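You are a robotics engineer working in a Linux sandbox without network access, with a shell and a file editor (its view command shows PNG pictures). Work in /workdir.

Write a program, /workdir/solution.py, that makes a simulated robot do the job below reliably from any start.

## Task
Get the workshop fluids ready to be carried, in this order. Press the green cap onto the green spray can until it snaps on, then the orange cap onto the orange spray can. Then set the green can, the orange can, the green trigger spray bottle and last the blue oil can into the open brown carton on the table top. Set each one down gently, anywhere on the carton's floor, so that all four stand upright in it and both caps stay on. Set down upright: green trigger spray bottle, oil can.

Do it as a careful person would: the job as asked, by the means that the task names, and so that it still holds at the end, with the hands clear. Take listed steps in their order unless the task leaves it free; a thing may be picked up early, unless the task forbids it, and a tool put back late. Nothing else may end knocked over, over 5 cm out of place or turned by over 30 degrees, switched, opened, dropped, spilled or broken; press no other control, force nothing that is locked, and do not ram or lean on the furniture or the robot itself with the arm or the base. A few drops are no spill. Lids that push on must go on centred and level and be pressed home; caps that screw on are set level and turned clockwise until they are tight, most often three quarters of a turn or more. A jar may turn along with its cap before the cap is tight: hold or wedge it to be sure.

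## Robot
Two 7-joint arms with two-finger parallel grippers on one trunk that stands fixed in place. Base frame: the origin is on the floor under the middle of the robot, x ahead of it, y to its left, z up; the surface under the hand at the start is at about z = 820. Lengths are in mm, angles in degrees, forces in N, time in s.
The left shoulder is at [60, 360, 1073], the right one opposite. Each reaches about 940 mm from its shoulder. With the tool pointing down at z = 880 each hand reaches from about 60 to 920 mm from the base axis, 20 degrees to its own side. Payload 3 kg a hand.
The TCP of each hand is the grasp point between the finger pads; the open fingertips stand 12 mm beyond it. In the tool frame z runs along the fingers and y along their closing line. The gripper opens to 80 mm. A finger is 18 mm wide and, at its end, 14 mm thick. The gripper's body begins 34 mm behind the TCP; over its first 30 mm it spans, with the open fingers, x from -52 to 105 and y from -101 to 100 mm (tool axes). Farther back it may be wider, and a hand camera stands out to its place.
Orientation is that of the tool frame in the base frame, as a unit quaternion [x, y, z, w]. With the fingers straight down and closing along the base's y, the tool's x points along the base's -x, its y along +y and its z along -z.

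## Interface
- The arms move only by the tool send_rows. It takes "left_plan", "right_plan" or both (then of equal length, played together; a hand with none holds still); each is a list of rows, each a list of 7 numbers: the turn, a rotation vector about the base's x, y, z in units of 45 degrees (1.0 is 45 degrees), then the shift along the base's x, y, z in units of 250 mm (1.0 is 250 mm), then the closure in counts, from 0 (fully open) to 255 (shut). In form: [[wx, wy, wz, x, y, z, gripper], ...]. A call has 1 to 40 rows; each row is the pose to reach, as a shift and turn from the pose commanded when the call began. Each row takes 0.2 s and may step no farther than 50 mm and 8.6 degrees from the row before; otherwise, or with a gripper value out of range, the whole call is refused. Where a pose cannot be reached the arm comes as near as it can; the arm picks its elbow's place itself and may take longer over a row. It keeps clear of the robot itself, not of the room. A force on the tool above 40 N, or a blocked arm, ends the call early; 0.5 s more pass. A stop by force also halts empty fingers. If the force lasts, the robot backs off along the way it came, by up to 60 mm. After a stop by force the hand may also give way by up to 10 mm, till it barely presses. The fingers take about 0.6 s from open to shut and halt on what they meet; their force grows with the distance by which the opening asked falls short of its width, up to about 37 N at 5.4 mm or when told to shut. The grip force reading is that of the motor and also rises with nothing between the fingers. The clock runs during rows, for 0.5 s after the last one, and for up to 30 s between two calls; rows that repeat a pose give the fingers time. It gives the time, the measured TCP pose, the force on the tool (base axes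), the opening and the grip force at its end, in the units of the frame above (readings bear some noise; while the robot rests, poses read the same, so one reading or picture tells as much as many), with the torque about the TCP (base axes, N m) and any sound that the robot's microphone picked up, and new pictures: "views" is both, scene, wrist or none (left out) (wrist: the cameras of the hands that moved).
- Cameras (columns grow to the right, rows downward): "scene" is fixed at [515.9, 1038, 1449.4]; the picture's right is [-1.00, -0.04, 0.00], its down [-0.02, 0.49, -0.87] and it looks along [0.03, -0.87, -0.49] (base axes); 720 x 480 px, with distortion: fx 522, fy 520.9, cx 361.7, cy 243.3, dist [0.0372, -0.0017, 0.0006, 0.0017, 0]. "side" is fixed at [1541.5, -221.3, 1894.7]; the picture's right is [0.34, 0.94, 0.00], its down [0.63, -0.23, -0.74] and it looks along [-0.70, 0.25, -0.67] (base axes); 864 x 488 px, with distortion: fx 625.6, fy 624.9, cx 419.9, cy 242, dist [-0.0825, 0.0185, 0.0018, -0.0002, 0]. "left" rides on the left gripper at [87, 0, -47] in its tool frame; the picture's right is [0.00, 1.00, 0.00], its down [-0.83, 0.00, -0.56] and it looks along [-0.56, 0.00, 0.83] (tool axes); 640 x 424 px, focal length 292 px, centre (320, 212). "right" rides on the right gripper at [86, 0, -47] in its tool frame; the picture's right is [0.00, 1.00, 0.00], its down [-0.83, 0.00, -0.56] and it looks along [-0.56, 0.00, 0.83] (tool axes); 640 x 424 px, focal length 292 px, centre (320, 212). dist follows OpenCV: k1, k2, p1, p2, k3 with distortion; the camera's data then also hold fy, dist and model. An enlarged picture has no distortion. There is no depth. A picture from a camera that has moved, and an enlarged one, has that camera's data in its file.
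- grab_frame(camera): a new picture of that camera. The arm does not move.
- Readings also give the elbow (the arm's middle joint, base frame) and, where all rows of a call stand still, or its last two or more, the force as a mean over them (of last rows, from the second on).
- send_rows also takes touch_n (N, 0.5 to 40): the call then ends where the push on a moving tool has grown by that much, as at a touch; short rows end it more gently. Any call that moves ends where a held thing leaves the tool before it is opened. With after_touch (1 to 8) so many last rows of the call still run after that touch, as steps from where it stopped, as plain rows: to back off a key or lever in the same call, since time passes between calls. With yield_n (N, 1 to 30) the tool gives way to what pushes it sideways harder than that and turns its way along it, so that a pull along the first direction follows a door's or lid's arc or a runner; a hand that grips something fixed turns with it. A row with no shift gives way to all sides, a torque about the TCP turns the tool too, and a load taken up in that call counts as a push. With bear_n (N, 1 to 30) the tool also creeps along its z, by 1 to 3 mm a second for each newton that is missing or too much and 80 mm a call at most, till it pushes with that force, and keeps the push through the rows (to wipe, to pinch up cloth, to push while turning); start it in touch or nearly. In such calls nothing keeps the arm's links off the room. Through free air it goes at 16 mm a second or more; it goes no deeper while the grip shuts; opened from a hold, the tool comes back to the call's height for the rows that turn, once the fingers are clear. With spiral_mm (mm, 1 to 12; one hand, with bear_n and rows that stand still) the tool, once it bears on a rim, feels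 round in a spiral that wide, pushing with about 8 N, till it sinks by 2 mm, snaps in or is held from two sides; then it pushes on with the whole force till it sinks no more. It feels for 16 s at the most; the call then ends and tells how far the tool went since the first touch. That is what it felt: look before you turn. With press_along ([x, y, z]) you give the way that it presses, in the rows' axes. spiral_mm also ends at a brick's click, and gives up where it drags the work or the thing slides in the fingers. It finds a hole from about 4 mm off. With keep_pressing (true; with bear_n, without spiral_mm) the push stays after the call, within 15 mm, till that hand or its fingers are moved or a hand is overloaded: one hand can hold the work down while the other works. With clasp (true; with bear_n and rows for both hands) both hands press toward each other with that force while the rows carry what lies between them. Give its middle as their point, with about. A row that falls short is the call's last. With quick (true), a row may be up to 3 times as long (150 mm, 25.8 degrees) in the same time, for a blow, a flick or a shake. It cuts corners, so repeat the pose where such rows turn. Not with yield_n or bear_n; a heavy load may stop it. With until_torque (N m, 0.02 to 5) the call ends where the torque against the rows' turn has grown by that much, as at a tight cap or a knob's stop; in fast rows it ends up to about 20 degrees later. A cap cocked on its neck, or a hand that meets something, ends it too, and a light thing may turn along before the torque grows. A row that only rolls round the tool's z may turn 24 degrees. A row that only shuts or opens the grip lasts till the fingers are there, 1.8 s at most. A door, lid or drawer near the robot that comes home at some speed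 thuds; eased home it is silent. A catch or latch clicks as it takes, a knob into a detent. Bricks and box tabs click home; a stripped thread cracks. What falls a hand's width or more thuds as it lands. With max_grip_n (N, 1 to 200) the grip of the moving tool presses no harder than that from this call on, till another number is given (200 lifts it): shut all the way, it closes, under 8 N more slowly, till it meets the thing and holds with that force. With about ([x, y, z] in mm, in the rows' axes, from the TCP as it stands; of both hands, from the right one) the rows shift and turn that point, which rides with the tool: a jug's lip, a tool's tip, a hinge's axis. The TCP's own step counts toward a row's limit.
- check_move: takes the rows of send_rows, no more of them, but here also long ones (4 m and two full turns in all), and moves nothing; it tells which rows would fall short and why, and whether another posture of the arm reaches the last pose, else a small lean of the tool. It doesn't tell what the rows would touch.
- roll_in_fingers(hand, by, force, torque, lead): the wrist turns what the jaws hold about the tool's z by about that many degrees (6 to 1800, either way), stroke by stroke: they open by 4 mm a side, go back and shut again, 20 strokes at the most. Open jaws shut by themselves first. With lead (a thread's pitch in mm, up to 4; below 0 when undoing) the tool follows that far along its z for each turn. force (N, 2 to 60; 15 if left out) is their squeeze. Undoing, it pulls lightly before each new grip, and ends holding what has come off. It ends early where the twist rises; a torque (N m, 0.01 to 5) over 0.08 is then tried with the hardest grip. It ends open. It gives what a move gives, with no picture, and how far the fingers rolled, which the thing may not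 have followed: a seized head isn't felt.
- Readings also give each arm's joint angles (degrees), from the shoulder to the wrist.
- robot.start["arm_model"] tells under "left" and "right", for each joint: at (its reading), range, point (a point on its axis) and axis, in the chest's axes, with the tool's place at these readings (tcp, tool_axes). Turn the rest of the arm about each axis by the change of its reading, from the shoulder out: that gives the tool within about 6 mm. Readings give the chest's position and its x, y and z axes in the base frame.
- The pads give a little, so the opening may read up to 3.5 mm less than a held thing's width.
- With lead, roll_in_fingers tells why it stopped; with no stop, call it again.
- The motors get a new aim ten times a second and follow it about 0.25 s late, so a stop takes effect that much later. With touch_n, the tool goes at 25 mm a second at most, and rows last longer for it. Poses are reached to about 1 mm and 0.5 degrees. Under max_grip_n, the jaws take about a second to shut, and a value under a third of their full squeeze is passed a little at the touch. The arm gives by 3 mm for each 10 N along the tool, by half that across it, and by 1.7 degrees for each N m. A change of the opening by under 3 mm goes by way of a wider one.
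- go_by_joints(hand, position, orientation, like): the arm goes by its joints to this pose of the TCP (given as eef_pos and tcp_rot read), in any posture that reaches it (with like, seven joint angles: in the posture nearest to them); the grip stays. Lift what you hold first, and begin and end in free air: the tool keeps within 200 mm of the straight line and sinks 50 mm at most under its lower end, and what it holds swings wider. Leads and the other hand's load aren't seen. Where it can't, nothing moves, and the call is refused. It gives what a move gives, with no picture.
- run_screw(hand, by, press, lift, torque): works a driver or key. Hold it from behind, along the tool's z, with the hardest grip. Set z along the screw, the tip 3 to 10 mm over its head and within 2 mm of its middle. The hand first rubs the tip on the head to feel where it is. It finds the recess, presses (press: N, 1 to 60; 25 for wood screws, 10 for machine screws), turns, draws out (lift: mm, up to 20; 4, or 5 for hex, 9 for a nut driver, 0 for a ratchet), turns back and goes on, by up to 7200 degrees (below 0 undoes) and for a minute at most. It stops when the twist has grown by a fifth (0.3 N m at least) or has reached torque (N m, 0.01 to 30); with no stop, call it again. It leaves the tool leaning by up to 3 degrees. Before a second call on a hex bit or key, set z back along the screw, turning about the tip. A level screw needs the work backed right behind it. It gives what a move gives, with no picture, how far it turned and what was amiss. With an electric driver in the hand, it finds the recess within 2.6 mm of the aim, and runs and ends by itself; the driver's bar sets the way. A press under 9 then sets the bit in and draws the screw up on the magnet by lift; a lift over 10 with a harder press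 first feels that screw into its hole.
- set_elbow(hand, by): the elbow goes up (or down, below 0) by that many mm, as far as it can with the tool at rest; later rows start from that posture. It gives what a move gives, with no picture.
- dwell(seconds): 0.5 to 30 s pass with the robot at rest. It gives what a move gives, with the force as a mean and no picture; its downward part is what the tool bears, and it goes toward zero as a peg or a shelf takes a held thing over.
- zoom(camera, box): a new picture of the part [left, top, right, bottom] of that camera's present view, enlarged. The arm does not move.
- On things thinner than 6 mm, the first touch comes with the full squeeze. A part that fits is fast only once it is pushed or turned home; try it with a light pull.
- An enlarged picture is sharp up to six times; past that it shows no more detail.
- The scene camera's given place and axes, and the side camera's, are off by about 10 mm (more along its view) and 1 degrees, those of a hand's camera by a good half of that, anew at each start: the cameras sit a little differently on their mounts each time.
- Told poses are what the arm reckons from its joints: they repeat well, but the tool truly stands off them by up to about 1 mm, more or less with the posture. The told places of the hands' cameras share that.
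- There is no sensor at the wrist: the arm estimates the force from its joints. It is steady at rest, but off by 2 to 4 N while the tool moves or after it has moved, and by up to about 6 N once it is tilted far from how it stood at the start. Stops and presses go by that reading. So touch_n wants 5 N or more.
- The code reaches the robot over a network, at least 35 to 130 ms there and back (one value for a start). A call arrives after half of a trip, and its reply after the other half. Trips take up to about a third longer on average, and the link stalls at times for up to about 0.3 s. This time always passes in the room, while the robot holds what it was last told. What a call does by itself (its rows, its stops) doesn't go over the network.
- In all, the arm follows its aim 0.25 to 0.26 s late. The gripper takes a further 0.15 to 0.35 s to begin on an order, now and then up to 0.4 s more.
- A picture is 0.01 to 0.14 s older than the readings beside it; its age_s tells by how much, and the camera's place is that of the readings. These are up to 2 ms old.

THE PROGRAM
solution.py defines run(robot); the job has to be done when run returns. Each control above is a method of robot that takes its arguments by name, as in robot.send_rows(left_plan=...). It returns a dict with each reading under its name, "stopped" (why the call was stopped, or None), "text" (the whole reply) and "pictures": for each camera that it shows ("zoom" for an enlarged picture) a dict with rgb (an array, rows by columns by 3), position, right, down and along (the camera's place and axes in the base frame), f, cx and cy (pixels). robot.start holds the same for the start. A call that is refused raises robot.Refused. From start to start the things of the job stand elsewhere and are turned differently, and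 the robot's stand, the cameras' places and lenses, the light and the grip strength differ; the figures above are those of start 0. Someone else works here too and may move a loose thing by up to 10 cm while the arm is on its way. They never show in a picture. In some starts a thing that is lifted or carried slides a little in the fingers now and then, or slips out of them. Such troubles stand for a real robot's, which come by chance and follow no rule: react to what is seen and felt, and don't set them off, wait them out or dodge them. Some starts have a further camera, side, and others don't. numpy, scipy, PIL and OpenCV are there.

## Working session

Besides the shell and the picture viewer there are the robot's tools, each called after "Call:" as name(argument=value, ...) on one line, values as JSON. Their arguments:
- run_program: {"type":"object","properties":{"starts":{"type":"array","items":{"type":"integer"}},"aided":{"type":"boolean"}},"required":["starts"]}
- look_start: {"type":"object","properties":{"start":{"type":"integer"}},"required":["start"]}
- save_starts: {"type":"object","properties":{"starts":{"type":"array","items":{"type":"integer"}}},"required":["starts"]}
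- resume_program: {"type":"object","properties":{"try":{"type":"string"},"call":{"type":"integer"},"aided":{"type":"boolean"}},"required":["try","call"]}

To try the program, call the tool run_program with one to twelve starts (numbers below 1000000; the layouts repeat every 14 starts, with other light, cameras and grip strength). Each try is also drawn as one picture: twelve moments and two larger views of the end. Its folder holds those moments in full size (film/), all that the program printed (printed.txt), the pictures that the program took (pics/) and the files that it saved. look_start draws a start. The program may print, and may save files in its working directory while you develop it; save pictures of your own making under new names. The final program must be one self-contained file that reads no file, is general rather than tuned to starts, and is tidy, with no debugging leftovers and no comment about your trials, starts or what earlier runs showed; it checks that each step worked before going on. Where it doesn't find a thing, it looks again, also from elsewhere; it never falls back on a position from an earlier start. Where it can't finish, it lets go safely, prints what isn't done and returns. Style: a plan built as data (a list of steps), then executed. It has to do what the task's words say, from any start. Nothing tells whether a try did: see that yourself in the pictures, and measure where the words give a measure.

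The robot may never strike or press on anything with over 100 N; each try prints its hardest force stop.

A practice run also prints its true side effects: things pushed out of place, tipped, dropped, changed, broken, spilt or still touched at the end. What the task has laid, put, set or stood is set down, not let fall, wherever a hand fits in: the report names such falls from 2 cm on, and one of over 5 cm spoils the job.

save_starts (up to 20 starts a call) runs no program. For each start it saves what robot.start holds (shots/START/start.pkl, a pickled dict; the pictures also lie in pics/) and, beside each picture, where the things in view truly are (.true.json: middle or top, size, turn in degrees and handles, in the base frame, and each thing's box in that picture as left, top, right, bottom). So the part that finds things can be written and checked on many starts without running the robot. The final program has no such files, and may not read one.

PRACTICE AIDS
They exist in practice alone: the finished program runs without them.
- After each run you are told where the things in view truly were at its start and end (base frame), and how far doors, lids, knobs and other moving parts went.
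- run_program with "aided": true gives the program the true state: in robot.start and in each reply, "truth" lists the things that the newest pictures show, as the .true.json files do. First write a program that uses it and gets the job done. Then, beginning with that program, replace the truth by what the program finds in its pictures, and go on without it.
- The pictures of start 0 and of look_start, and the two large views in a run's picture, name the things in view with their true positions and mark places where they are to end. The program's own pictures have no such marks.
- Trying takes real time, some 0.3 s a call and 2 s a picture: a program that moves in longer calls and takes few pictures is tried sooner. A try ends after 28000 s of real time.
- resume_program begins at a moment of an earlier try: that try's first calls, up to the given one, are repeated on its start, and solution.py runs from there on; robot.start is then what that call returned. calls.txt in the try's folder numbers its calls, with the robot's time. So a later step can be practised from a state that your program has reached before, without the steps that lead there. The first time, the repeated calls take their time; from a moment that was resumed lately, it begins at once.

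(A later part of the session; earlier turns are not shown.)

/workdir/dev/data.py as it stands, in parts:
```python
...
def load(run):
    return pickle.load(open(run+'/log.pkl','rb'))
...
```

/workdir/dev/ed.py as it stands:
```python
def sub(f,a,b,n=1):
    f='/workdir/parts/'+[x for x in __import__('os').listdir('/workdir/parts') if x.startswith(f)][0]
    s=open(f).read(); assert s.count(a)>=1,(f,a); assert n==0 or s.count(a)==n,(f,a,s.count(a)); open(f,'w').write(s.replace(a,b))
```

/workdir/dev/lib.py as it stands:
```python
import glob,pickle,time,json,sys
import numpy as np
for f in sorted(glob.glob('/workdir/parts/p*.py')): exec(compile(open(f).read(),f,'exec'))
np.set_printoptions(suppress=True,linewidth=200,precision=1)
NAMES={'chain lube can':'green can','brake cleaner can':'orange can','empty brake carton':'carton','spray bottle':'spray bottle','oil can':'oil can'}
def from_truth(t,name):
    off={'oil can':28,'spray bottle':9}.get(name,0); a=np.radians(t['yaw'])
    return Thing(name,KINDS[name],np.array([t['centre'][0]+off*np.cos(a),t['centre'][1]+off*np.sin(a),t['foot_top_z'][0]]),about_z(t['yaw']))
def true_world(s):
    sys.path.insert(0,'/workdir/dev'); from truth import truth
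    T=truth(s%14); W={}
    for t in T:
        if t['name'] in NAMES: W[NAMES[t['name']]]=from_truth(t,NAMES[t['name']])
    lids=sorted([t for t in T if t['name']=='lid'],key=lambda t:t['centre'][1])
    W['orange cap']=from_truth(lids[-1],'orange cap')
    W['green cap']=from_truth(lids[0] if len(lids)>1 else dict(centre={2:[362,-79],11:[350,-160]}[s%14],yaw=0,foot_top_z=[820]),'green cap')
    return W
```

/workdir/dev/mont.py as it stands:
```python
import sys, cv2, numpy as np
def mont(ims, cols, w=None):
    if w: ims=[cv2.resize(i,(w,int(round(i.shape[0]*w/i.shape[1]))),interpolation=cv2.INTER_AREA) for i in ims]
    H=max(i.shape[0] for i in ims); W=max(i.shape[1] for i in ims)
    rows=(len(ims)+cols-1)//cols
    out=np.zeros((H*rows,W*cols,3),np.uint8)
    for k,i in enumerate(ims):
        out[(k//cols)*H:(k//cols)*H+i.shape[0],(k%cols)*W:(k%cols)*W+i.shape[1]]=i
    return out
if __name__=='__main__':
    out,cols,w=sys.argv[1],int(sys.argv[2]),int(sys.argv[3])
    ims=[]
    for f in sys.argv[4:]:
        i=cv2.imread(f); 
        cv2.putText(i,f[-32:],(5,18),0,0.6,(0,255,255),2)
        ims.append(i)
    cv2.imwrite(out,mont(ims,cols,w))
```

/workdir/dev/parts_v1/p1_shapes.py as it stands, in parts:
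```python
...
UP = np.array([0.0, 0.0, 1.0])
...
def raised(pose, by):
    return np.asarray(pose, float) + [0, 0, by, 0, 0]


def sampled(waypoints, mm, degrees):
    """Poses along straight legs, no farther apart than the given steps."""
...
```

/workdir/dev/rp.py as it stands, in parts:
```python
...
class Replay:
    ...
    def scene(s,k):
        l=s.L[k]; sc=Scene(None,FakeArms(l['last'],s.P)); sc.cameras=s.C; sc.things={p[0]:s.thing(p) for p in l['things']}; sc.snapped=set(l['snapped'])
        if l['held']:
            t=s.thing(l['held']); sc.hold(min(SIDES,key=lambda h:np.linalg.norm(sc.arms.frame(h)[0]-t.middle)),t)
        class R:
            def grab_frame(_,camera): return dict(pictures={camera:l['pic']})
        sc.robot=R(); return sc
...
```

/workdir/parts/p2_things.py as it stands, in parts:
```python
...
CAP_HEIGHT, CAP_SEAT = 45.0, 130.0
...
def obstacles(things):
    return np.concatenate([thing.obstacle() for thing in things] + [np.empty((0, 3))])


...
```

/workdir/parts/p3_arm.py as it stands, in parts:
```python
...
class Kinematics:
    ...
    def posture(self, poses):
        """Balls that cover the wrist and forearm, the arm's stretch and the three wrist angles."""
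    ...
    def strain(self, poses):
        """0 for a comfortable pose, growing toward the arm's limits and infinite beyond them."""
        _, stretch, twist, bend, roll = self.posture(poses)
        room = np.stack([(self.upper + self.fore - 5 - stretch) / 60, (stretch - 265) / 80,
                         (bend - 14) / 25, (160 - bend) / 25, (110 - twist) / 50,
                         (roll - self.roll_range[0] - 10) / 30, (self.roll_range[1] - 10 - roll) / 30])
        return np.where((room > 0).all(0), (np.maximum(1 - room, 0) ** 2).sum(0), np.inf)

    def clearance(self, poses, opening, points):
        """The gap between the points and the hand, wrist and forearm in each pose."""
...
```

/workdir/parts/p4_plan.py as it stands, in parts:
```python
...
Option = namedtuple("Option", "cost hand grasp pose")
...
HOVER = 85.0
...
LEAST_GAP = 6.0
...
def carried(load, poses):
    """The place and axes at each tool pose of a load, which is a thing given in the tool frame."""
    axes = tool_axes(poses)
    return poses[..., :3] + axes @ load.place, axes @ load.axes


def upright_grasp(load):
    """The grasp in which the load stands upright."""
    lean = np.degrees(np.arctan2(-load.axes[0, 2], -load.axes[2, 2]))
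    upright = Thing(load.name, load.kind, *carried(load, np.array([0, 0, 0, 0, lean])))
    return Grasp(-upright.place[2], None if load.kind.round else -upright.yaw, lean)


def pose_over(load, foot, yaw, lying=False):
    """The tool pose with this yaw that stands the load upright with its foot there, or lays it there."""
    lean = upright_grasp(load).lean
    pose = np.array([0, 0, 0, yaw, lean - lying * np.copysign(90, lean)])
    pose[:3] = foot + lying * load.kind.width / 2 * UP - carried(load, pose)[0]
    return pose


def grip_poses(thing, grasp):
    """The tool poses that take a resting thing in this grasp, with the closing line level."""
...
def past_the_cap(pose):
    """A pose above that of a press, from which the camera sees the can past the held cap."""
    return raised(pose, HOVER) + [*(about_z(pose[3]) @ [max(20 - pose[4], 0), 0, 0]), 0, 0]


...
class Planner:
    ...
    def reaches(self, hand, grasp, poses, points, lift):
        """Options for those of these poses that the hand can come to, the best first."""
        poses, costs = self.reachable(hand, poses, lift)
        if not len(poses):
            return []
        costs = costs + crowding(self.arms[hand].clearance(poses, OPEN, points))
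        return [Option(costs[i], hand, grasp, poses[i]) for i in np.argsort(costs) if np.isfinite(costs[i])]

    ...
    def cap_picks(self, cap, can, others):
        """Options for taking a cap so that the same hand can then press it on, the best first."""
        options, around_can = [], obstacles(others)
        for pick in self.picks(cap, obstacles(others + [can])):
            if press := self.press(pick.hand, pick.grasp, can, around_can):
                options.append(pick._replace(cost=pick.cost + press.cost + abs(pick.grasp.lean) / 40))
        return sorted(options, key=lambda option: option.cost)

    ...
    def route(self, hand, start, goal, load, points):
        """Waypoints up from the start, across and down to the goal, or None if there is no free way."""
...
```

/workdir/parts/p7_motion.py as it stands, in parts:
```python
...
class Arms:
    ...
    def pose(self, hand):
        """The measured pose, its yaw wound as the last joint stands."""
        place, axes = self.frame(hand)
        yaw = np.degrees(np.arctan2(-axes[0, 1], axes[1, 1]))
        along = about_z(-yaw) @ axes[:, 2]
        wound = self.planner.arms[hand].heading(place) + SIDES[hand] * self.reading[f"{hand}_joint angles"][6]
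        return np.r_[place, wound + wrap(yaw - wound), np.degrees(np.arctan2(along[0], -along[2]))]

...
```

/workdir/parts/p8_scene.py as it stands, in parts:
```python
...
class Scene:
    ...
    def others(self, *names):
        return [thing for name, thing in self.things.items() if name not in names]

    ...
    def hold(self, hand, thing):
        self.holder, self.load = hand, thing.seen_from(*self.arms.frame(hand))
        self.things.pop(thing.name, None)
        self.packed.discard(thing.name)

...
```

Call:
run_program(starts=[45,48,49,50])

```text
start 45: the program ran to its end; ended at 296 s after 185 calls; force stops 0; side effects: none; picture: runs/014_start45/film.png
truly, at the start (base frame, mm): chain lube can middle [813.0, -285.0, 901.0], turned -106.0 degrees; brake cleaner can middle [696.0, 334.0, 901.0], turned -170.0 degrees; empty brake carton middle [766.0, 0.0, 865.0], turned -90.0 degrees; spray bottle middle [572.0, 78.0, 932.0], turned -127.0 degrees; oil can middle [536.0, -90.0, 913.0], turned -90.0 degrees; spray bottle trigger middle [591.0, 102.0, 1000.0], turned to -0.0 degrees (shut 0.0, open 20.0); lid middle [586.0, -250.0, 843.0], turned -90.0 degrees; lid middle [576.0, 250.0, 843.0], turned -90.0 degrees
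truly, at the end (base frame, mm): chain lube can middle [851.0, -430.0, 901.0], turned -126.0 degrees; brake cleaner can middle [696.0, 334.0, 901.0], turned -170.0 degrees; empty brake carton middle [766.0, 0.0, 865.0], turned -90.0 degrees; spray bottle middle [572.0, 78.0, 932.0], turned -127.0 degrees; oil can middle [615.0, -405.0, 913.0], turned -120.0 degrees
truly, parts that move: spray bottle trigger turns from 0 (shut) to 20 (open) degrees: -0 at the start, -0 to -0 on the way, -0 at the end; sliding jaw slides from 0 (shut) to 125 (open) mm: 0 at the start, 0 to 0 on the way, 0 at the end
45 trouble: the right hand has no free way
55 trouble: the right hand has nothing in its fingers
125 trouble: no hand can bring the green cap to its place
188 trouble: no hand can bring the green cap to its place
211 trouble: no hand can bring the green cap to its place
243 trouble: no hand can bring the green cap to its place
278 trouble: no hand can bring the green cap to its place
296 not done: press the green cap onto the green can
296 not done: press the orange cap onto the orange can
296 not done: set the green can into the carton
296 not done: set the orange can into the carton
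296 not done: set the spray bottle into the carton
296 not done: set the oil can into the carton

start 48: the program ran to its end; ended at 292 s after 173 calls; force stops 0; side effects: none; picture: runs/014_start48/film.png
truly, at the start (base frame, mm): chain lube can middle [673.0, -381.0, 901.0], turned 89.0 degrees; brake cleaner can middle [519.0, 395.0, 901.0], turned 4.0 degrees; empty brake carton middle [590.0, 9.0, 865.0], turned -90.0 degrees; spray bottle middle [333.0, 101.0, 932.0], turned -73.0 degrees; oil can middle [321.0, -85.0, 913.0], turned 159.0 degrees; spray bottle trigger middle [324.0, 130.0, 1000.0], turned to -0.0 degrees (shut 0.0, open 20.0); lid middle [400.0, 259.0, 843.0], turned -90.0 degrees; lid middle [410.0, -241.0, 843.0], turned -90.0 degrees; thru axle middle [710.0, 283.0, 864.0], turned -41.0 degrees; slide gauge middle [761.0, -101.0, 826.0], turned -90.0 degrees; sliding jaw middle [778.0, -40.0, 828.0], slid to -0.0 (shut 0.0, open 125.0); red rebound knob middle [687.0, 360.0, 839.0], turned to 0.0 degrees (shut 0.0, open 180.0)
truly, at the end (base frame, mm): chain lube can middle [540.0, 118.0, 904.0], turned 133.0 degrees; brake cleaner can middle [540.0, 12.0, 904.0], turned -45.0 degrees; empty brake carton middle [590.0, 9.0, 865.0], turned -90.0 degrees; spray bottle middle [637.0, 100.0, 935.0], turned -76.0 degrees; oil can middle [579.0, -86.0, 916.0], turned -15.0 degrees
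truly, parts that move: spray bottle trigger turns from 0 (shut) to 20 (open) degrees: -0 at the start, -0 to -0 on the way, -0 at the end; sliding jaw slides from 0 (shut) to 125 (open) mm: -0 at the start, -0 to -0 on the way, -0 at the end; red rebound knob turns from 0 (shut) to 180 (open) degrees: 0 at the start, 0 to 0 on the way, 0 at the end

start 49: the program ran to its end; ended at 293 s after 177 calls; force stops 0; side effects: none; picture: runs/014_start49/film.png
truly, at the start (base frame, mm): chain lube can middle [782.0, -325.0, 901.0], turned -70.0 degrees; brake cleaner can middle [715.0, 305.0, 901.0], turned -95.0 degrees; empty brake carton middle [771.0, 48.0, 865.0], turned -96.0 degrees; spray bottle middle [600.0, 196.0, 932.0], turned 77.0 degrees; oil can middle [526.0, 24.0, 913.0], turned -48.0 degrees; spray bottle trigger middle [593.0, 166.0, 1000.0], turned to -0.0 degrees (shut 0.0, open 20.0); lid middle [610.0, -191.0, 843.0], turned -90.0 degrees; lid middle [600.0, 309.0, 843.0], turned -90.0 degrees
truly, at the end (base frame, mm): chain lube can middle [811.0, -9.0, 904.0], turned -5.0 degrees; brake cleaner can middle [728.0, 107.0, 904.0], turned -112.0 degrees; empty brake carton middle [771.0, 48.0, 865.0], turned -96.0 degrees; spray bottle middle [819.0, 156.0, 935.0], turned 174.0 degrees; oil can middle [737.0, -7.0, 916.0], turned -126.0 degrees
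truly, parts that move: spray bottle trigger turns from 0 (shut) to 20 (open) degrees: -0 at the start, -0 to -0 on the way, -0 at the end; sliding jaw slides from 0 (shut) to 125 (open) mm: 0 at the start, 0 to 0 on the way, 0 at the end; red rebound knob turns from 0 (shut) to 180 (open) degrees: 0 at the start, 0 to 0 on the way, 0 at the end

start 50: the program ran to its end; ended at 286 s after 170 calls; force stops 0; side effects: none; picture: runs/014_start50/film.png
truly, at the start (base frame, mm): chain lube can middle [628.0, -323.0, 901.0], turned -148.0 degrees; brake cleaner can middle [539.0, 222.0, 901.0], turned -178.0 degrees; empty brake carton middle [616.0, -1.0, 865.0], turned -101.0 degrees; spray bottle middle [393.0, 107.0, 932.0], turned 136.0 degrees; oil can middle [394.0, -61.0, 913.0], turned 96.0 degrees; spray bottle trigger middle [415.0, 86.0, 1000.0], turned to -0.0 degrees (shut 0.0, open 20.0); lid middle [460.0, -245.0, 843.0], turned -90.0 degrees; lid middle [450.0, 255.0, 843.0], turned -90.0 degrees
truly, at the end (base frame, mm): chain lube can middle [615.0, -3.0, 904.0], turned -118.0 degrees; brake cleaner can middle [587.0, 116.0, 904.0], turned 157.0 degrees; empty brake carton middle [616.0, -1.0, 865.0], turned -101.0 degrees; spray bottle middle [684.0, 76.0, 935.0], turned 79.0 degrees; oil can middle [596.0, -88.0, 916.0], turned -41.0 degrees
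truly, parts that move: spray bottle trigger turns from 0 (shut) to 20 (open) degrees: -0 at the start, -0 to -0 on the way, -0 at the end; red rebound knob turns from 0 (shut) to 180 (open) degrees: 0 at the start, 0 to 0 on the way, 0 at the end; sliding jaw slides from 0 (shut) to 125 (open) mm: 0 at the start, 0 to 0 on the way, 0 at the end
```

```bash
cd /workdir; cut -c1-230 runs/014_start45/trace.txt | head -150
```

```text
look 0 left survey
look 1 right survey
1.9 l [590.2, 200.4, 1229.5, -15.0, -24.1] F[0.4, 0.6, -0.2] w80.0  
look 2 left survey
look 3 right survey
5.2 l [619.7, 229.6, 1280.3, 59.8, -20.1] F[1.2, -0.9, -1.5] w80.0  
look 4 left survey
look 5 right survey
8.1 l [449.7, 329.9, 1300.9, 0.1, -14.7] F[0.7, -0.8, -0.5] w80.0  
look 6 left survey
look 7 right survey
11.3 l [600.4, 420.3, 1279.0, -79.8, -14.9] F[-0.5, -0.2, -0.9] w80.0  
look 8 left survey
look 9 right survey
15.0 l [680.1, 299.7, 1219.9, -164.9, -5.2] F[0.8, 0.7, 0.9] w80.0  
look 10 left survey
look 11 right survey
locate 12 missing [] carton[765, 0, 820]y90t0 spray bottle[566, 70, 820]y-127t0 oil can[535, -119, 820]y-90t0 green cap[585, -252, 820]y0t0 green can[812, -286, 820]y0t0 orange cap[575, 250, 820]y0t0 orange can[695, 334, 820]y0t0
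27.6 l [540.3, 384.8, 1235.0, -107.6, 6.3] F[1.7, -0.9, -0.7] w80.0  
30.2 l [399.2, 470.1, 1250.6, -50.0, 18.1] F[1.3, -0.8, -1.7] w80.0  
31.3 l [400.5, 470.5, 1249.4, -50.1, 17.8] F[0.8, 0.5, -0.5] w80.0  
33.3 r [632.0, -275.1, 1092.0, 129.9, -2.7] F[1.2, 1.4, 0.0] w80.0  
35.3 r [585.1, -252.1, 962.5, 94.9, 0.2] F[0.4, 0.9, -0.2] w80.0  
36.6 r [585.1, -252.2, 925.2, 94.9, 0.2] F[0.1, 0.3, -0.3] w80.0  
look 12 right take
37.9 r [583.7, -249.8, 909.8, 95.3, -0.2] F[-1.0, 0.4, -0.9] w80.0  
41.9 r [584.0, -250.3, 840.6, 94.8, -0.1] F[-0.1, 0.8, -0.2] w80.0  
look 13 right take
43.8 r [584.0, -250.3, 840.6, 94.8, -0.2] F[-0.2, 0.5, -0.2] w65.3  
45.4 r [584.4, -250.7, 870.5, 94.8, 0.3] F[-0.5, 0.4, -0.6] w65.3  
## trouble: the right hand has no free way
50.5 r [584.4, -250.6, 1210.0, 94.8, 0.3] F[-1.5, 0.6, -1.2] w65.3  
52.9 r [591.5, -340.8, 1086.6, 47.6, -0.3] F[-1.1, 1.0, 0.0] w65.3  
55.2 r [600.1, -429.6, 962.9, -0.1, 0.0] F[-1.5, 0.7, -0.3] w57.7  ['heard: thud']
## trouble: the right hand has nothing in its fingers
59.2 r [600.3, -429.8, 945.2, -0.1, -0.1] F[-1.7, -0.1, 0.3] w79.9  
62.1 r [600.3, -429.7, 1126.1, -0.1, -0.1] F[0.3, -0.3, -1.6] w79.9  
63.9 r [500.4, -449.6, 1187.5, 25.0, 8.8] F[0.2, -0.2, -0.9] w79.9  
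65.7 r [400.0, -470.2, 1250.1, 50.0, 18.4] F[0.7, 1.2, -0.7] w79.9  
look 14 left survey
look 15 right survey
68.5 l [590.0, 199.7, 1230.3, -15.1, -23.8] F[0.8, 0.3, -1.1] w80.0  
look 16 left survey
look 17 right survey
71.8 l [620.1, 230.5, 1279.5, 60.1, -20.1] F[0.8, 0.0, -1.4] w80.0  
look 18 left survey
look 19 right survey
74.7 l [449.7, 330.2, 1300.1, 0.2, -15.1] F[1.4, 0.4, -0.8] w80.0  
look 20 left survey
look 21 right survey
78.0 l [599.8, 420.3, 1280.1, -80.4, -14.7] F[0.0, 0.3, -0.4] w80.0  
look 22 left survey
look 23 right survey
81.5 l [680.6, 298.8, 1219.9, -164.8, -5.6] F[1.0, 0.8, -0.4] w80.0  
look 24 left survey
look 25 right survey
locate 12 missing [] carton[765, 0, 820]y90t0 spray bottle[566, 70, 820]y-127t0 oil can[535, -119, 820]y-90t0 green can[812, -286, 820]y0t0 orange cap[575, 249, 820]y0t0 orange can[695, 334, 820]y0t0 green cap[694, -207, 853]y165t
91.3 l [540.0, 385.0, 1234.9, -107.4, 6.3] F[0.9, -0.3, -1.4] w80.0  
93.9 l [400.4, 470.3, 1250.1, -49.9, 18.4] F[1.1, -0.3, -2.1] w80.0  
96.1 r [607.3, -209.2, 1128.0, 127.3, 12.7] F[0.0, 1.3, -0.4] w79.9  
98.2 r [535.1, -120.3, 1036.1, 90.4, 29.9] F[1.4, 0.8, 0.9] w79.9  
99.4 r [534.7, -118.9, 1036.1, 89.9, 29.9] F[1.0, 0.8, -0.2] w79.9  
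look 26 right take
100.9 r [534.8, -119.1, 1020.7, 89.9, 29.9] F[-0.2, 1.8, 0.8] w79.9  
104.8 r [534.2, -119.3, 951.1, 89.9, 29.7] F[0.4, 0.6, 2.2] w79.9  
look 27 right take
106.9 r [534.4, -119.1, 951.5, 90.0, 30.3] F[0.4, 1.5, 1.1] w17.2  
108.5 r [534.3, -119.4, 981.3, 90.5, 30.4] F[0.1, 1.9, -4.6] w17.2  
110.1 r [534.0, -119.0, 1068.9, 90.2, 30.3] F[1.2, 1.2, -4.9] w17.2  
112.1 r [567.1, -275.2, 1070.0, 75.5, 30.2] F[0.3, 2.4, -3.6] w17.2  
114.0 r [600.1, -428.7, 1069.3, 59.7, 30.0] F[-0.4, 3.1, -4.0] w17.2  
115.4 r [599.0, -428.7, 1036.4, 60.2, 30.3] F[-0.1, 1.4, -2.3] w17.2  
look 28 right set_aside
116.7 r [600.2, -430.2, 1036.5, 60.2, 30.3] F[0.5, 1.1, -3.6] w17.2  
121.4 r [600.3, -430.6, 951.1, 60.1, 30.3] F[0.1, 1.5, -4.2] w17.2 1 (right hand): the force on the tool changed by as much as was asked; the commanded pose now  
123.2 r [599.9, -430.7, 951.4, 59.6, 30.5] F[0.1, 2.1, 0.2] w80.0  
125.1 r [599.7, -430.7, 1036.1, 59.6, 30.5] F[-0.3, 2.4, -1.4] w80.0  
look 29 right let_go
## trouble: no hand can bring the green cap to its place
127.6 r [599.8, -430.3, 1136.0, 59.6, 30.5] F[0.8, 0.9, -0.5] w80.0  
129.2 r [499.7, -450.1, 1193.0, 54.9, 24.3] F[0.4, 1.4, -0.9] w80.0  
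130.8 r [400.0, -470.4, 1249.8, 50.1, 18.0] F[0.5, 1.9, -1.0] w80.0  
look 30 left survey
look 31 right survey
133.4 l [590.9, 199.8, 1230.0, -15.1, -23.9] F[0.3, 0.5, -1.8] w80.0  
look 32 left survey
look 33 right survey
136.7 l [619.5, 230.4, 1279.5, 60.3, -20.2] F[0.9, 0.1, -1.9] w80.0  
look 34 left survey
look 35 right survey
139.6 l [449.7, 329.5, 1300.8, -0.1, -14.6] F[-0.1, 0.5, -1.2] w80.0  
look 36 left survey
look 37 right survey
142.9 l [600.3, 419.9, 1279.4, -79.9, -15.1] F[0.8, 0.4, -0.1] w80.0  
look 38 left survey
look 39 right survey
146.4 l [679.9, 300.0, 1220.1, -164.9, -5.0] F[0.4, 1.2, -1.1] w80.0  
look 40 left survey
look 41 right survey
locate 12 missing [] carton[765, 0, 820]y90t0 spray bottle[566, 70, 820]y-127t0 green can[812, -286, 820]y0t0 orange cap[575, 249, 820]y0t0 orange can[695, 334, 820]y0t0 green cap[694, -207, 853]y165t90 oil can[600, -431, 820]y-12
156.3 l [539.7, 385.4, 1235.3, -107.3, 6.4] F[0.8, 0.6, -1.0] w80.0  
158.9 l [400.2, 470.3, 1250.1, -50.4, 18.1] F[1.6, -1.3, -1.8] w80.0  
161.5 r [745.6, -295.5, 1121.8, 122.8, 28.4] F[-0.8, 1.2, 0.9] w80.0  
164.0 r [811.4, -291.7, 1023.0, 79.8, 61.8] F[0.3, 3.2, 1.4] w80.0  
look 42 right take
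165.4 r [811.1, -289.0, 1008.7, 79.9, 61.9] F[0.4, 0.8, 0.8] w80.0  
169.3 r [810.5, -289.0, 937.6, 79.9, 62.4] F[1.2, 0.8, 2.1] w80.0  
look 43 right take
171.4 r [810.7, -289.1, 937.6, 79.9, 62.4] F[2.0, 2.1, 1.8] w65.4  
173.0 r [811.2, -289.2, 968.5, 79.9, 62.3] F[-0.4, 0.5, -3.3] w65.4  
174.6 r [810.7, -289.3, 1054.9, 79.9, 62.3] F[0.2, 2.0, -4.8] w65.4  
176.1 r [829.7, -361.7, 1056.8, 70.0, 62.4] F[0.8, 1.0, -2.0] w65.4  
177.7 r [847.4, -434.3, 1055.2, 60.1, 62.2] F[0.3, 2.8, -2.8] w65.4  
179.1 r [847.5, -433.8, 1023.9, 60.1, 62.2] F[1.9, 0.6, -0.2] w65.4  
look 44 right set_aside
182.5 r [847.2, -434.6, 968.4, 60.1, 62.2] F[1.0, 1.4, -1.7] w65.4  
184.9 r [848.5, -434.0, 938.0, 59.6, 62.5] F[0.1, 1.7, -1.7] w65.4  (right hand): the force on the tool changed by as much as was asked; the commanded pose now l 
186.2 r [847.6, -434.1, 938.1, 59.7, 62.7] F[0.6, 0.2, -0.7] w80.0  
188.2 r [848.1, -433.7, 1023.2, 59.7, 62.7] F[1.4, 1.6, 0.3] w80.0  
look 45 right let_go
## trouble: no hand can bring the green cap to its place
190.5 r [847.8, -434.3, 1123.3, 59.7, 62.8] F[0.2, 1.2, -0.7] w80.0  
192.7 r [624.1, -452.2, 1186.7, 55.0, 40.3] F[2.3, 1.9, -0.7] w80.0  
194.8 r [399.6, -469.7, 1249.5, 49.9, 18.0] F[1.2, 1.5, -0.6] w80.0  
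look 46 left survey
look 47 right survey
197.8 l [590.1, 200.0, 1229.8, -15.2, -23.8] F[0.7, 0.4, -0.9] w80.0  
look 48 left survey
look 49 right survey
201.1 l [619.6, 230.1, 1280.2, 60.2, -20.3] F[2.2, -0.3, -2.7] w80.0  
look 50 left survey
look 51 right survey
204.0 l [449.7, 330.2, 1299.7, 0.1, -14.7] F[1.3, 0.4, -1.5] w80.0  
look 52 left survey
look 53 right survey
207.3 l [600.7, 419.9, 1280.1, -79.9, -15.0] F[0.2, -0.1, -0.7] w80.0  
look 54 left survey
look 55 right survey
210.8 l [680.0, 300.3, 1219.9, -165.0, -4.9] F[0.7, 0.0, -0.7] w80.0  
look 56 left survey
look 57 right survey
locate 12 missing [] carton[765, 0, 820]y90t0 spray bottle[566, 70, 820]y-127t0 orange cap[575, 250, 820]y0t0 orange can[695, 334, 820]y0t0 green cap[694, -207, 853]y165t90 oil can[600, -431, 820]y-120t0 green can[851, -431, 820]y
## trouble: no hand can bring the green cap to its place
219.6 l [539.9, 384.8, 1235.0, -107.7, 6.2] F[1.3, 0.1, -1.5] w80.0  
222.1 l [399.6, 469.5, 1250.1, -50.0, 18.3] F[1.4, 0.1, -1.9] w80.0  
224.7 r [539.7, -384.9, 1235.3, 107.7, 6.5] F[-0.2, 1.6, -0.8] w80.0  
227.3 r [399.7, -470.0, 1250.0, 50.0, 18.3] F[1.2, 1.2, 0.4] w80.0  
look 58 left survey
look 59 right survey
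230.2 l [590.3, 200.5, 1229.9, -15.0, -23.9] F[1.7, 0.6, -0.9] w80.0  
```

View /workdir/runs/014_start45/film.png

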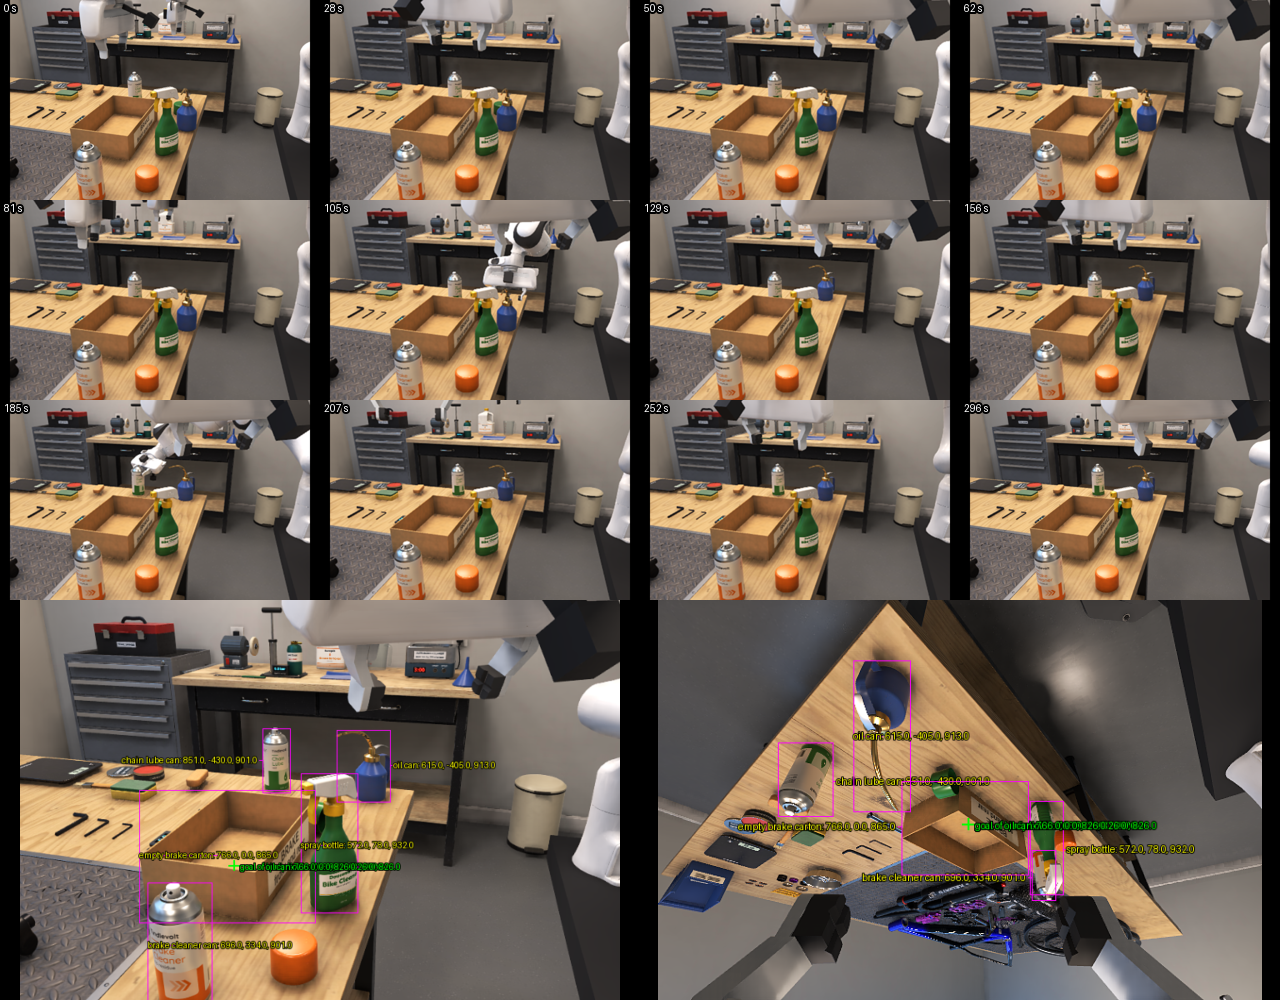

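```bash
cd /workdir; export OPENBLAS_NUM_THREADS=1; cat > dev/t16.py <<'E'
exec(open('/workdir/dev/rp.py').read().split("if __name__")[0])
R=Replay('014_start45'); sc=R.scene(13); P=R.P
cap,can=sc.things['green cap'],sc.things['green can']
for o in P.cap_picks(cap,can,sc.others('green cap','green can')): print(o)
sc.hold('right',cap); print(upright_grasp(sc.load))
press=P.press('right',upright_grasp(sc.load),can,obstacles(sc.others('green can'))); print(press)
seat=pose_over(sc.load,can.place+CAP_SEAT*UP,press.pose[3]); g=past_the_cap(seat); arm=P.arms['right']
print(seat,g,arm.strain(seat),arm.strain(g),arm.posture(g)[1:],arm.upper+arm.fore)
st=raised(sc.arms.pose('right'),30); print(st)
pts=obstacles(sc.others())
print(arm.clearance(g,66,pts),clearance(sc.load.kind.solids,*carried(sc.load,g),pts))
print(P.route('right',st,g,sc.load,pts))
for p in sampled([np.r_[st[:2],g[2],st[3:]],g],22,9): print(p,arm.strain(p),arm.clearance(p,66,pts),clearance(sc.load.kind.solids,*carried(sc.load,p),pts))
E
python3 dev/t16.py; grep -h '## trouble' runs/014_start{48,49,50}/trace.txt
```

```text
Option(cost=np.float64(1.0776806707362252), hand='right', grasp=Grasp(height=23, yaw=None, lean=15, short=0), pose=array([ 584.1, -250.4,  843. ,  110. ,   15. ]))
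Option(cost=np.float64(1.092202348949944), hand='right', grasp=Grasp(height=20, yaw=None, lean=0, short=0), pose=array([ 584.1, -250.4,  840. ,  115. ,    0. ]))
Option(cost=np.float64(1.8567423623869135), hand='right', grasp=Grasp(height=23, yaw=None, lean=-15, short=0), pose=array([ 584.1, -250.4,  843. ,  -10. ,  -15. ]))
Option(cost=np.float64(1.8725257452355268), hand='right', grasp=Grasp(height=28, yaw=None, lean=28, short=0), pose=array([ 584.1, -250.4,  848. ,   90. ,   28. ]))
Option(cost=np.float64(2.1188559612787046), hand='right', grasp=Grasp(height=28, yaw=None, lean=-28, short=0), pose=array([ 584.1, -250.4,  848. ,  -95. ,  -28. ]))
Option(cost=np.float64(2.4451744828240316), hand='right', grasp=Grasp(height=30, yaw=None, lean=-34, short=0), pose=array([ 584.1, -250.4,  850. , -100. ,  -34. ]))
Option(cost=np.float64(2.7855246756673013), hand='right', grasp=Grasp(height=32, yaw=None, lean=-40, short=0), pose=array([ 584.1, -250.4,  852. ,  -95. ,  -40. ]))
Grasp(height=np.float64(20.60019133000046), yaw=None, lean=np.float64(-0.09109839069096032), short=0)
Option(cost=np.float64(0.5909666735119938), hand='right', grasp=Grasp(height=np.float64(20.60019133000046), yaw=None, lean=np.float64(-0.09109839069096032), short=0), pose=array([ 812.4, -285.9,  970.1,    5. ,   -0.1]))
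[ 812.4 -285.9  970.1    5.    -0.1] [ 832.4 -284.1 1055.1    5.    -0.1] 0.13688757327163928 0.9915814131546227 (np.float64(714.1625767557025), np.float64(0.0009578046627265109), np.float64(87.0302958455608), np.float64(0.6015575065804732)) 719.4156681548666
[ 584.  -250.3  870.6   94.8   -0.1]
[40.] [40.]
[array([ 584. , -250.3,  963. ,   94.8,   -0.1]), array([ 708.2, -267.2, 1009.1,   49.9,   -0.1]), array([ 832.4, -284.1, 1055.1,    5. ,   -0.1]), array([ 832.4, -284.1, 1055.1,    5. ,   -0.1])]
[ 584.  -250.3 1055.1   94.8   -0.1] 0.0 [40.] [40.]
[ 604.7 -253.1 1055.1   87.3   -0.1] 0.0 [40.] [40.]
[ 625.4 -255.9 1055.1   79.8   -0.1] 0.0 [40.] [40.]
[ 646.1 -258.8 1055.1   72.3   -0.1] 0.0 [40.] [40.]
[ 666.8 -261.6 1055.1   64.9   -0.1] 0.0 [40.] [40.]
[ 687.5 -264.4 1055.1   57.4   -0.1] 0.0 [40.] [40.]
[ 708.2 -267.2 1055.1   49.9   -0.1] 0.0 [40.] [40.]
[ 728.9 -270.  1055.1   42.4   -0.1] 0.0 [40.] [40.]
[ 749.6 -272.9 1055.1   34.9   -0.1] 0.0 [40.] [40.]
[ 770.3 -275.7 1055.1   27.4   -0.1] 0.00044211170266103474 [40.] [40.]
[ 791.  -278.5 1055.1   20.    -0.1] 0.11882271168306449 [40.] [40.]
[ 811.7 -281.3 1055.1   12.5   -0.1] 0.44844623239648684 [40.] [40.]
[ 832.4 -284.1 1055.1    5.    -0.1] 0.9915814131546227 [40.] [40.]
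```

```bash
cd /workdir; export OPENBLAS_NUM_THREADS=1; cd dev; python3 - <<'E'
from ed import sub
sub('p3',"""        return np.where((room > 0).all(0), (np.maximum(1 - room, 0) ** 2).sum(0), np.inf)""",
"""        used = np.clip(1 - room, 0, 1)
        return np.where((room > 0).all(0), (used ** 2 + 3 * used ** 16).sum(0), np.inf)""")
sub('p4',"""        arm = self.arms[hand]
        for option in self.reaches(hand, grasp, raised(grip_poses(can, grasp), CAP_SEAT), points, HOVER):
            view = past_the_cap(option.pose)
            if np.isfinite(arm.strain(view)) and arm.clearance(view, 66, points)[0] > 1.5 * LEAST_GAP:
                return option
        return None
""","""        arm, best = self.arms[hand], NO_OPTION
        for option in self.reaches(hand, grasp, raised(grip_poses(can, grasp), CAP_SEAT), points, HOVER):
            view = past_the_cap(option.pose)
            cost = option.cost + arm.strain(view) / 2
            if cost < best.cost - 0.05 and arm.clearance(view, 66, points)[0] > 1.5 * LEAST_GAP:
                best = option._replace(cost=cost)
        return best if best.hand else None
""")
sub('p4',"""Stage = namedtuple("Stage", "options cells height clashes")
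""","""Stage = namedtuple("Stage", "options cells height clashes")
NO_OPTION = Option(np.inf, None, None, None)
""")
sub('p4',"best = Option(np.inf, hand, grasp, None)","best = NO_OPTION")
sub('p4',"return best if np.isfinite(best.cost) else None","return best if best.hand else None")
sub('p4',"""                moved = np.linalg.norm(poses - start, axis=1) > 25
                if np.isfinite(arm.strain(poses[moved])).all() and all(""","""                between = np.linalg.norm(poses[:, None] - [start, goal], axis=2).min(1) > 25
                if np.isfinite(arm.strain(poses[between])).all() and all(""")
E
cd ..; python3 dev/t16.py | head -12; cat dev/tp.py; time python3 dev/tp.py
```

```text
Option(cost=np.float64(1.0776806707362252), hand='right', grasp=Grasp(height=23, yaw=None, lean=15, short=0), pose=array([ 584.1, -250.4,  843. ,  110. ,   15. ]))
Option(cost=np.float64(1.4618950935304693), hand='right', grasp=Grasp(height=20, yaw=None, lean=0, short=0), pose=array([ 584.1, -250.4,  840. ,  115. ,    0. ]))
Option(cost=np.float64(1.8567423623869137), hand='right', grasp=Grasp(height=23, yaw=None, lean=-15, short=0), pose=array([ 584.1, -250.4,  843. ,  -10. ,  -15. ]))
Option(cost=np.float64(1.8725257452355268), hand='right', grasp=Grasp(height=28, yaw=None, lean=28, short=0), pose=array([ 584.1, -250.4,  848. ,   90. ,   28. ]))
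Option(cost=np.float64(2.118855961278781), hand='right', grasp=Grasp(height=28, yaw=None, lean=-28, short=0), pose=array([ 584.1, -250.4,  848. ,  -95. ,  -28. ]))
Option(cost=np.float64(2.4451744828240316), hand='right', grasp=Grasp(height=30, yaw=None, lean=-34, short=0), pose=array([ 584.1, -250.4,  850. , -100. ,  -34. ]))
Option(cost=np.float64(2.7855246756673013), hand='right', grasp=Grasp(height=32, yaw=None, lean=-40, short=0), pose=array([ 584.1, -250.4,  852. ,  -95. ,  -40. ]))
Grasp(height=np.float64(20.60019133000046), yaw=None, lean=np.float64(-0.09109839069096032), short=0)
Option(cost=np.float64(0.9798024875058541), hand='right', grasp=Grasp(height=np.float64(20.60019133000046), yaw=None, lean=np.float64(-0.09109839069096032), short=0), pose=array([ 812.4, -285.9,  970.1,  100. ,   -0.1]))
[ 812.3 -285.8  970.1  100.    -0.1] [ 808.8 -266.  1055.1  100.    -0.1] 0.1315438136262138 0.4196443006623453 (np.float64(693.1566384557188), np.float64(0.09250980227540485), np.float64(79.58954555993039), np.float64(-92.81757239599573)) 719.4156681548666
[ 584.  -250.3  870.6   94.8   -0.1]
[40.] [40.]
exec(open('/workdir/dev/lib.py').read())
from mont import mont
st=pickle.load(open('/workdir/shots/3/start.pkl','rb')); P=Planner(st)
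ims=[]
def Load(t,g):
    A=tool_axes([0,0,0,g.yaw or 0,g.lean]); return Thing(t.name,t.kind,-g.height*UP@A,A.T)
def sim(W,tag,draw=True):
    t0=time.time(); out=tag+' '
    im=np.full((520,400,3),255,np.uint8); px=lambda p:np.int32(np.stack([(p[...,0]-230)*.5,260-p[...,1]*.4*1.0],-1))
    px=lambda p:np.int32(np.stack([(p[...,0]-230)*.5,260-p[...,1]*.5],-1))
    def dots(p,c):
        for q in px(p): cv2.circle(im,tuple(q),0,c)
    for t in W.values(): dots(t.to_base(t.kind.cloud),(150,150,150))
    cur={h:np.array([450,480*s,1200,0,0.]) for h,s in SIDES.items()}; park=dict(cur)
    oth=lambda *n:[t for k,t in W.items() if k not in n]
    def go(h,a,b,load,pts,c):
        r=P.route(h,a,b,load,pts)
        if r is None: return ' NOROUTE'
        if load: cv2.polylines(im,[px(np.array(r))],False,c)
        return '^%d'%(max(w[2] for w in r)-TABLE-upright_grasp(load).height) if load else ''
    for c in('green','orange'):
        cap,can=W[c+' cap'],W[c+' can']; o=P.cap_picks(cap,can,oth(cap.name,can.name))
        if not o: out+=' NOCAP'; W.pop(cap.name); W[can.name]=replace(can,kind=CAPPED[can.name]); continue
        o=o[0]; pr=P.press(o.hand,o.grasp,can,obstacles(oth(cap.name,can.name)))
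        out+=f'|{o.hand[0]} {o.grasp.lean} c{o.cost:.1f}'
        out+=go(o.hand,park[o.hand],raised(o.pose,HOVER),None,obstacles(oth()),0)
        out+=go(o.hand,raised(o.pose,30),past_the_cap(pr.pose),Load(cap,o.grasp),obstacles(oth(cap.name)),(0,0,0))
        W.pop(cap.name); W[can.name]=replace(can,kind=CAPPED[can.name])
    order=['green can','orange can','spray bottle','oil can']
    for i,n in enumerate(order):
        rest=[W[k] for k in order[i:]]
        picks=[P.picks(t,obstacles([x for x in W.values() if x.name not in order[i:i+j+1]])) for j,t in enumerate(rest)]
        L=P.layouts(rest,picks,W['carton'],[x for x in W.values() if x.name not in order[i:]+['carton']])
        if not L: out+=f' NOLAYOUT({n},{len(picks[0])})'; continue
        o=L[0]; pk=[p for p in picks[0] if p.hand==o.hand and p.grasp==o.grasp][0]
        col=[(0,160,0),(0,120,255),(160,0,160),(255,0,0)][i]
        out+=f'|{o.hand[0]} {o.grasp.lean} c{pk.cost:.1f}+{o.cost-pk.cost:.1f}'
        out+=go(o.hand,park[o.hand],raised(pk.pose,HOVER),None,obstacles(oth()),0)
        out+=go(o.hand,raised(pk.pose,30),raised(o.pose,CARRY),Load(W[n],o.grasp),obstacles(oth(n)),col)
        W[n]=standing_at(W[n],o)
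        dots(W[n].to_base(W[n].kind.cloud),col)
        if i==3: cv2.polylines(im,[cv2.convexHull(px(hand_points(o.pose)))],True,col)
        out+=go(o.hand,raised(o.pose,HOVER),park[o.hand],None,obstacles(oth()),0)
    print(out,'%.0fs'%(time.time()-t0),flush=True); cv2.putText(im,tag,(5,25),0,1,(0,0,0),2); ims.append(im[:,20:380])
if __name__=='__main__':
    for s in range(14): sim(true_world(s),str(s))
    cv2.imwrite('/workdir/dev/m1.png',mont(ims,7,270))
0 |r 0 c0.4^215|l -34 c2.4^215|r 34 c0.7+1.0^121|l 15 c0.3+0.4^121|l -15 c0.4+0.7^120|l 30 c1.4+1.2^188 6s
1 |r 0 c0.8^215|l -28 c1.8^215|r 0 c0.0+0.0^121|l 0 c0.1+0.0^121|l 0 c0.0+0.6^263|r -30 c0.6+0.6^121 9s
2 |r -15 c1.2^215|l -28 c2.7^215|r -15 c0.3+0.3^120|l 0 c0.0+0.4^121|l 0 c0.1+0.8^121|l 30 c0.7+0.6^121 7s
3 |r 15 c1.1^215|l 0 c0.3^215|r 28 c0.5+0.6^121|l 15 c0.3+0.6^121|l 0 c0.2+0.4^121|r 30 c0.6+1.0^121 5s
4 |r 15 c1.1^215|l -34 c6.8^215|r 15 c0.3+0.8^121|l 15 c0.4+0.7^121|l 15 c0.3+0.3^121|l -38 c1.1+1.2^263 6s
5 |r 0 c0.1^215|l -28 c3.4^215|r 28 c0.6+0.8^121|l 34 c0.7+1.1^121|r 15 c1.0+0.8^263|l 30 c0.8+1.1^121 4s
6 |r -15 c1.1^215|l -28 c1.8^215|r 0 c0.0+0.4^121|l -15 c0.3+0.3^120|l 0 c0.1+0.0^121|r -30 c1.4+0.6^121 8s
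7 |r 0 c0.2^215|l -40 c4.9^215|r 28 c0.6+0.7^121|l 15 c0.3+0.6^121|l 0 c0.2+0.3^121|r 30 c0.7+1.4^121 6s
8 |r -28 c1.9^215|l 28 c3.7^215|r 0 c0.0+0.0^121|l 0 c0.0+0.0^121|l 0 c0.0+0.5^263|r -30 c0.6+0.7^121 8s
9 |r 28 c2.2^215|l -15 c1.2^215|r 28 c0.5+0.8^121|l 28 c0.6+0.8^121|l -15 c0.3+0.8^120|l 30 c0.6+1.3^188 6s
10 |r 0 c0.6^215|l -28 c1.8^215|r 0 c0.0+0.0^121|l 0 c0.0+0.0^121|l 0 c0.1+0.4^263|r 30 c0.8+0.8^121 9s
11 |l -34 c5.1^215|l -34 c2.8^215|r 0 c0.5+0.1^121|l 15 c0.3+0.4^121|r 0 c0.6+0.2^188|r -30 c0.7+1.0^121 9s
12 |r 28 c1.9^215|l 0 c0.0^215|r 34 c0.7+1.0^121|l 15 c0.3+0.4^121|r 15 c0.8+0.4^213|r 30 c0.6+1.1^121 6s
13 |r -15 c1.2^215|l 15 c3.3^265|r 28 c0.5+0.7^121|l 28 c0.6+0.6^121|l 0 c0.2+1.2^188|r -30 c2.7+1.0^121 5s
real	1m35.324s
user	1m35.209s
sys	0m0.100s
```

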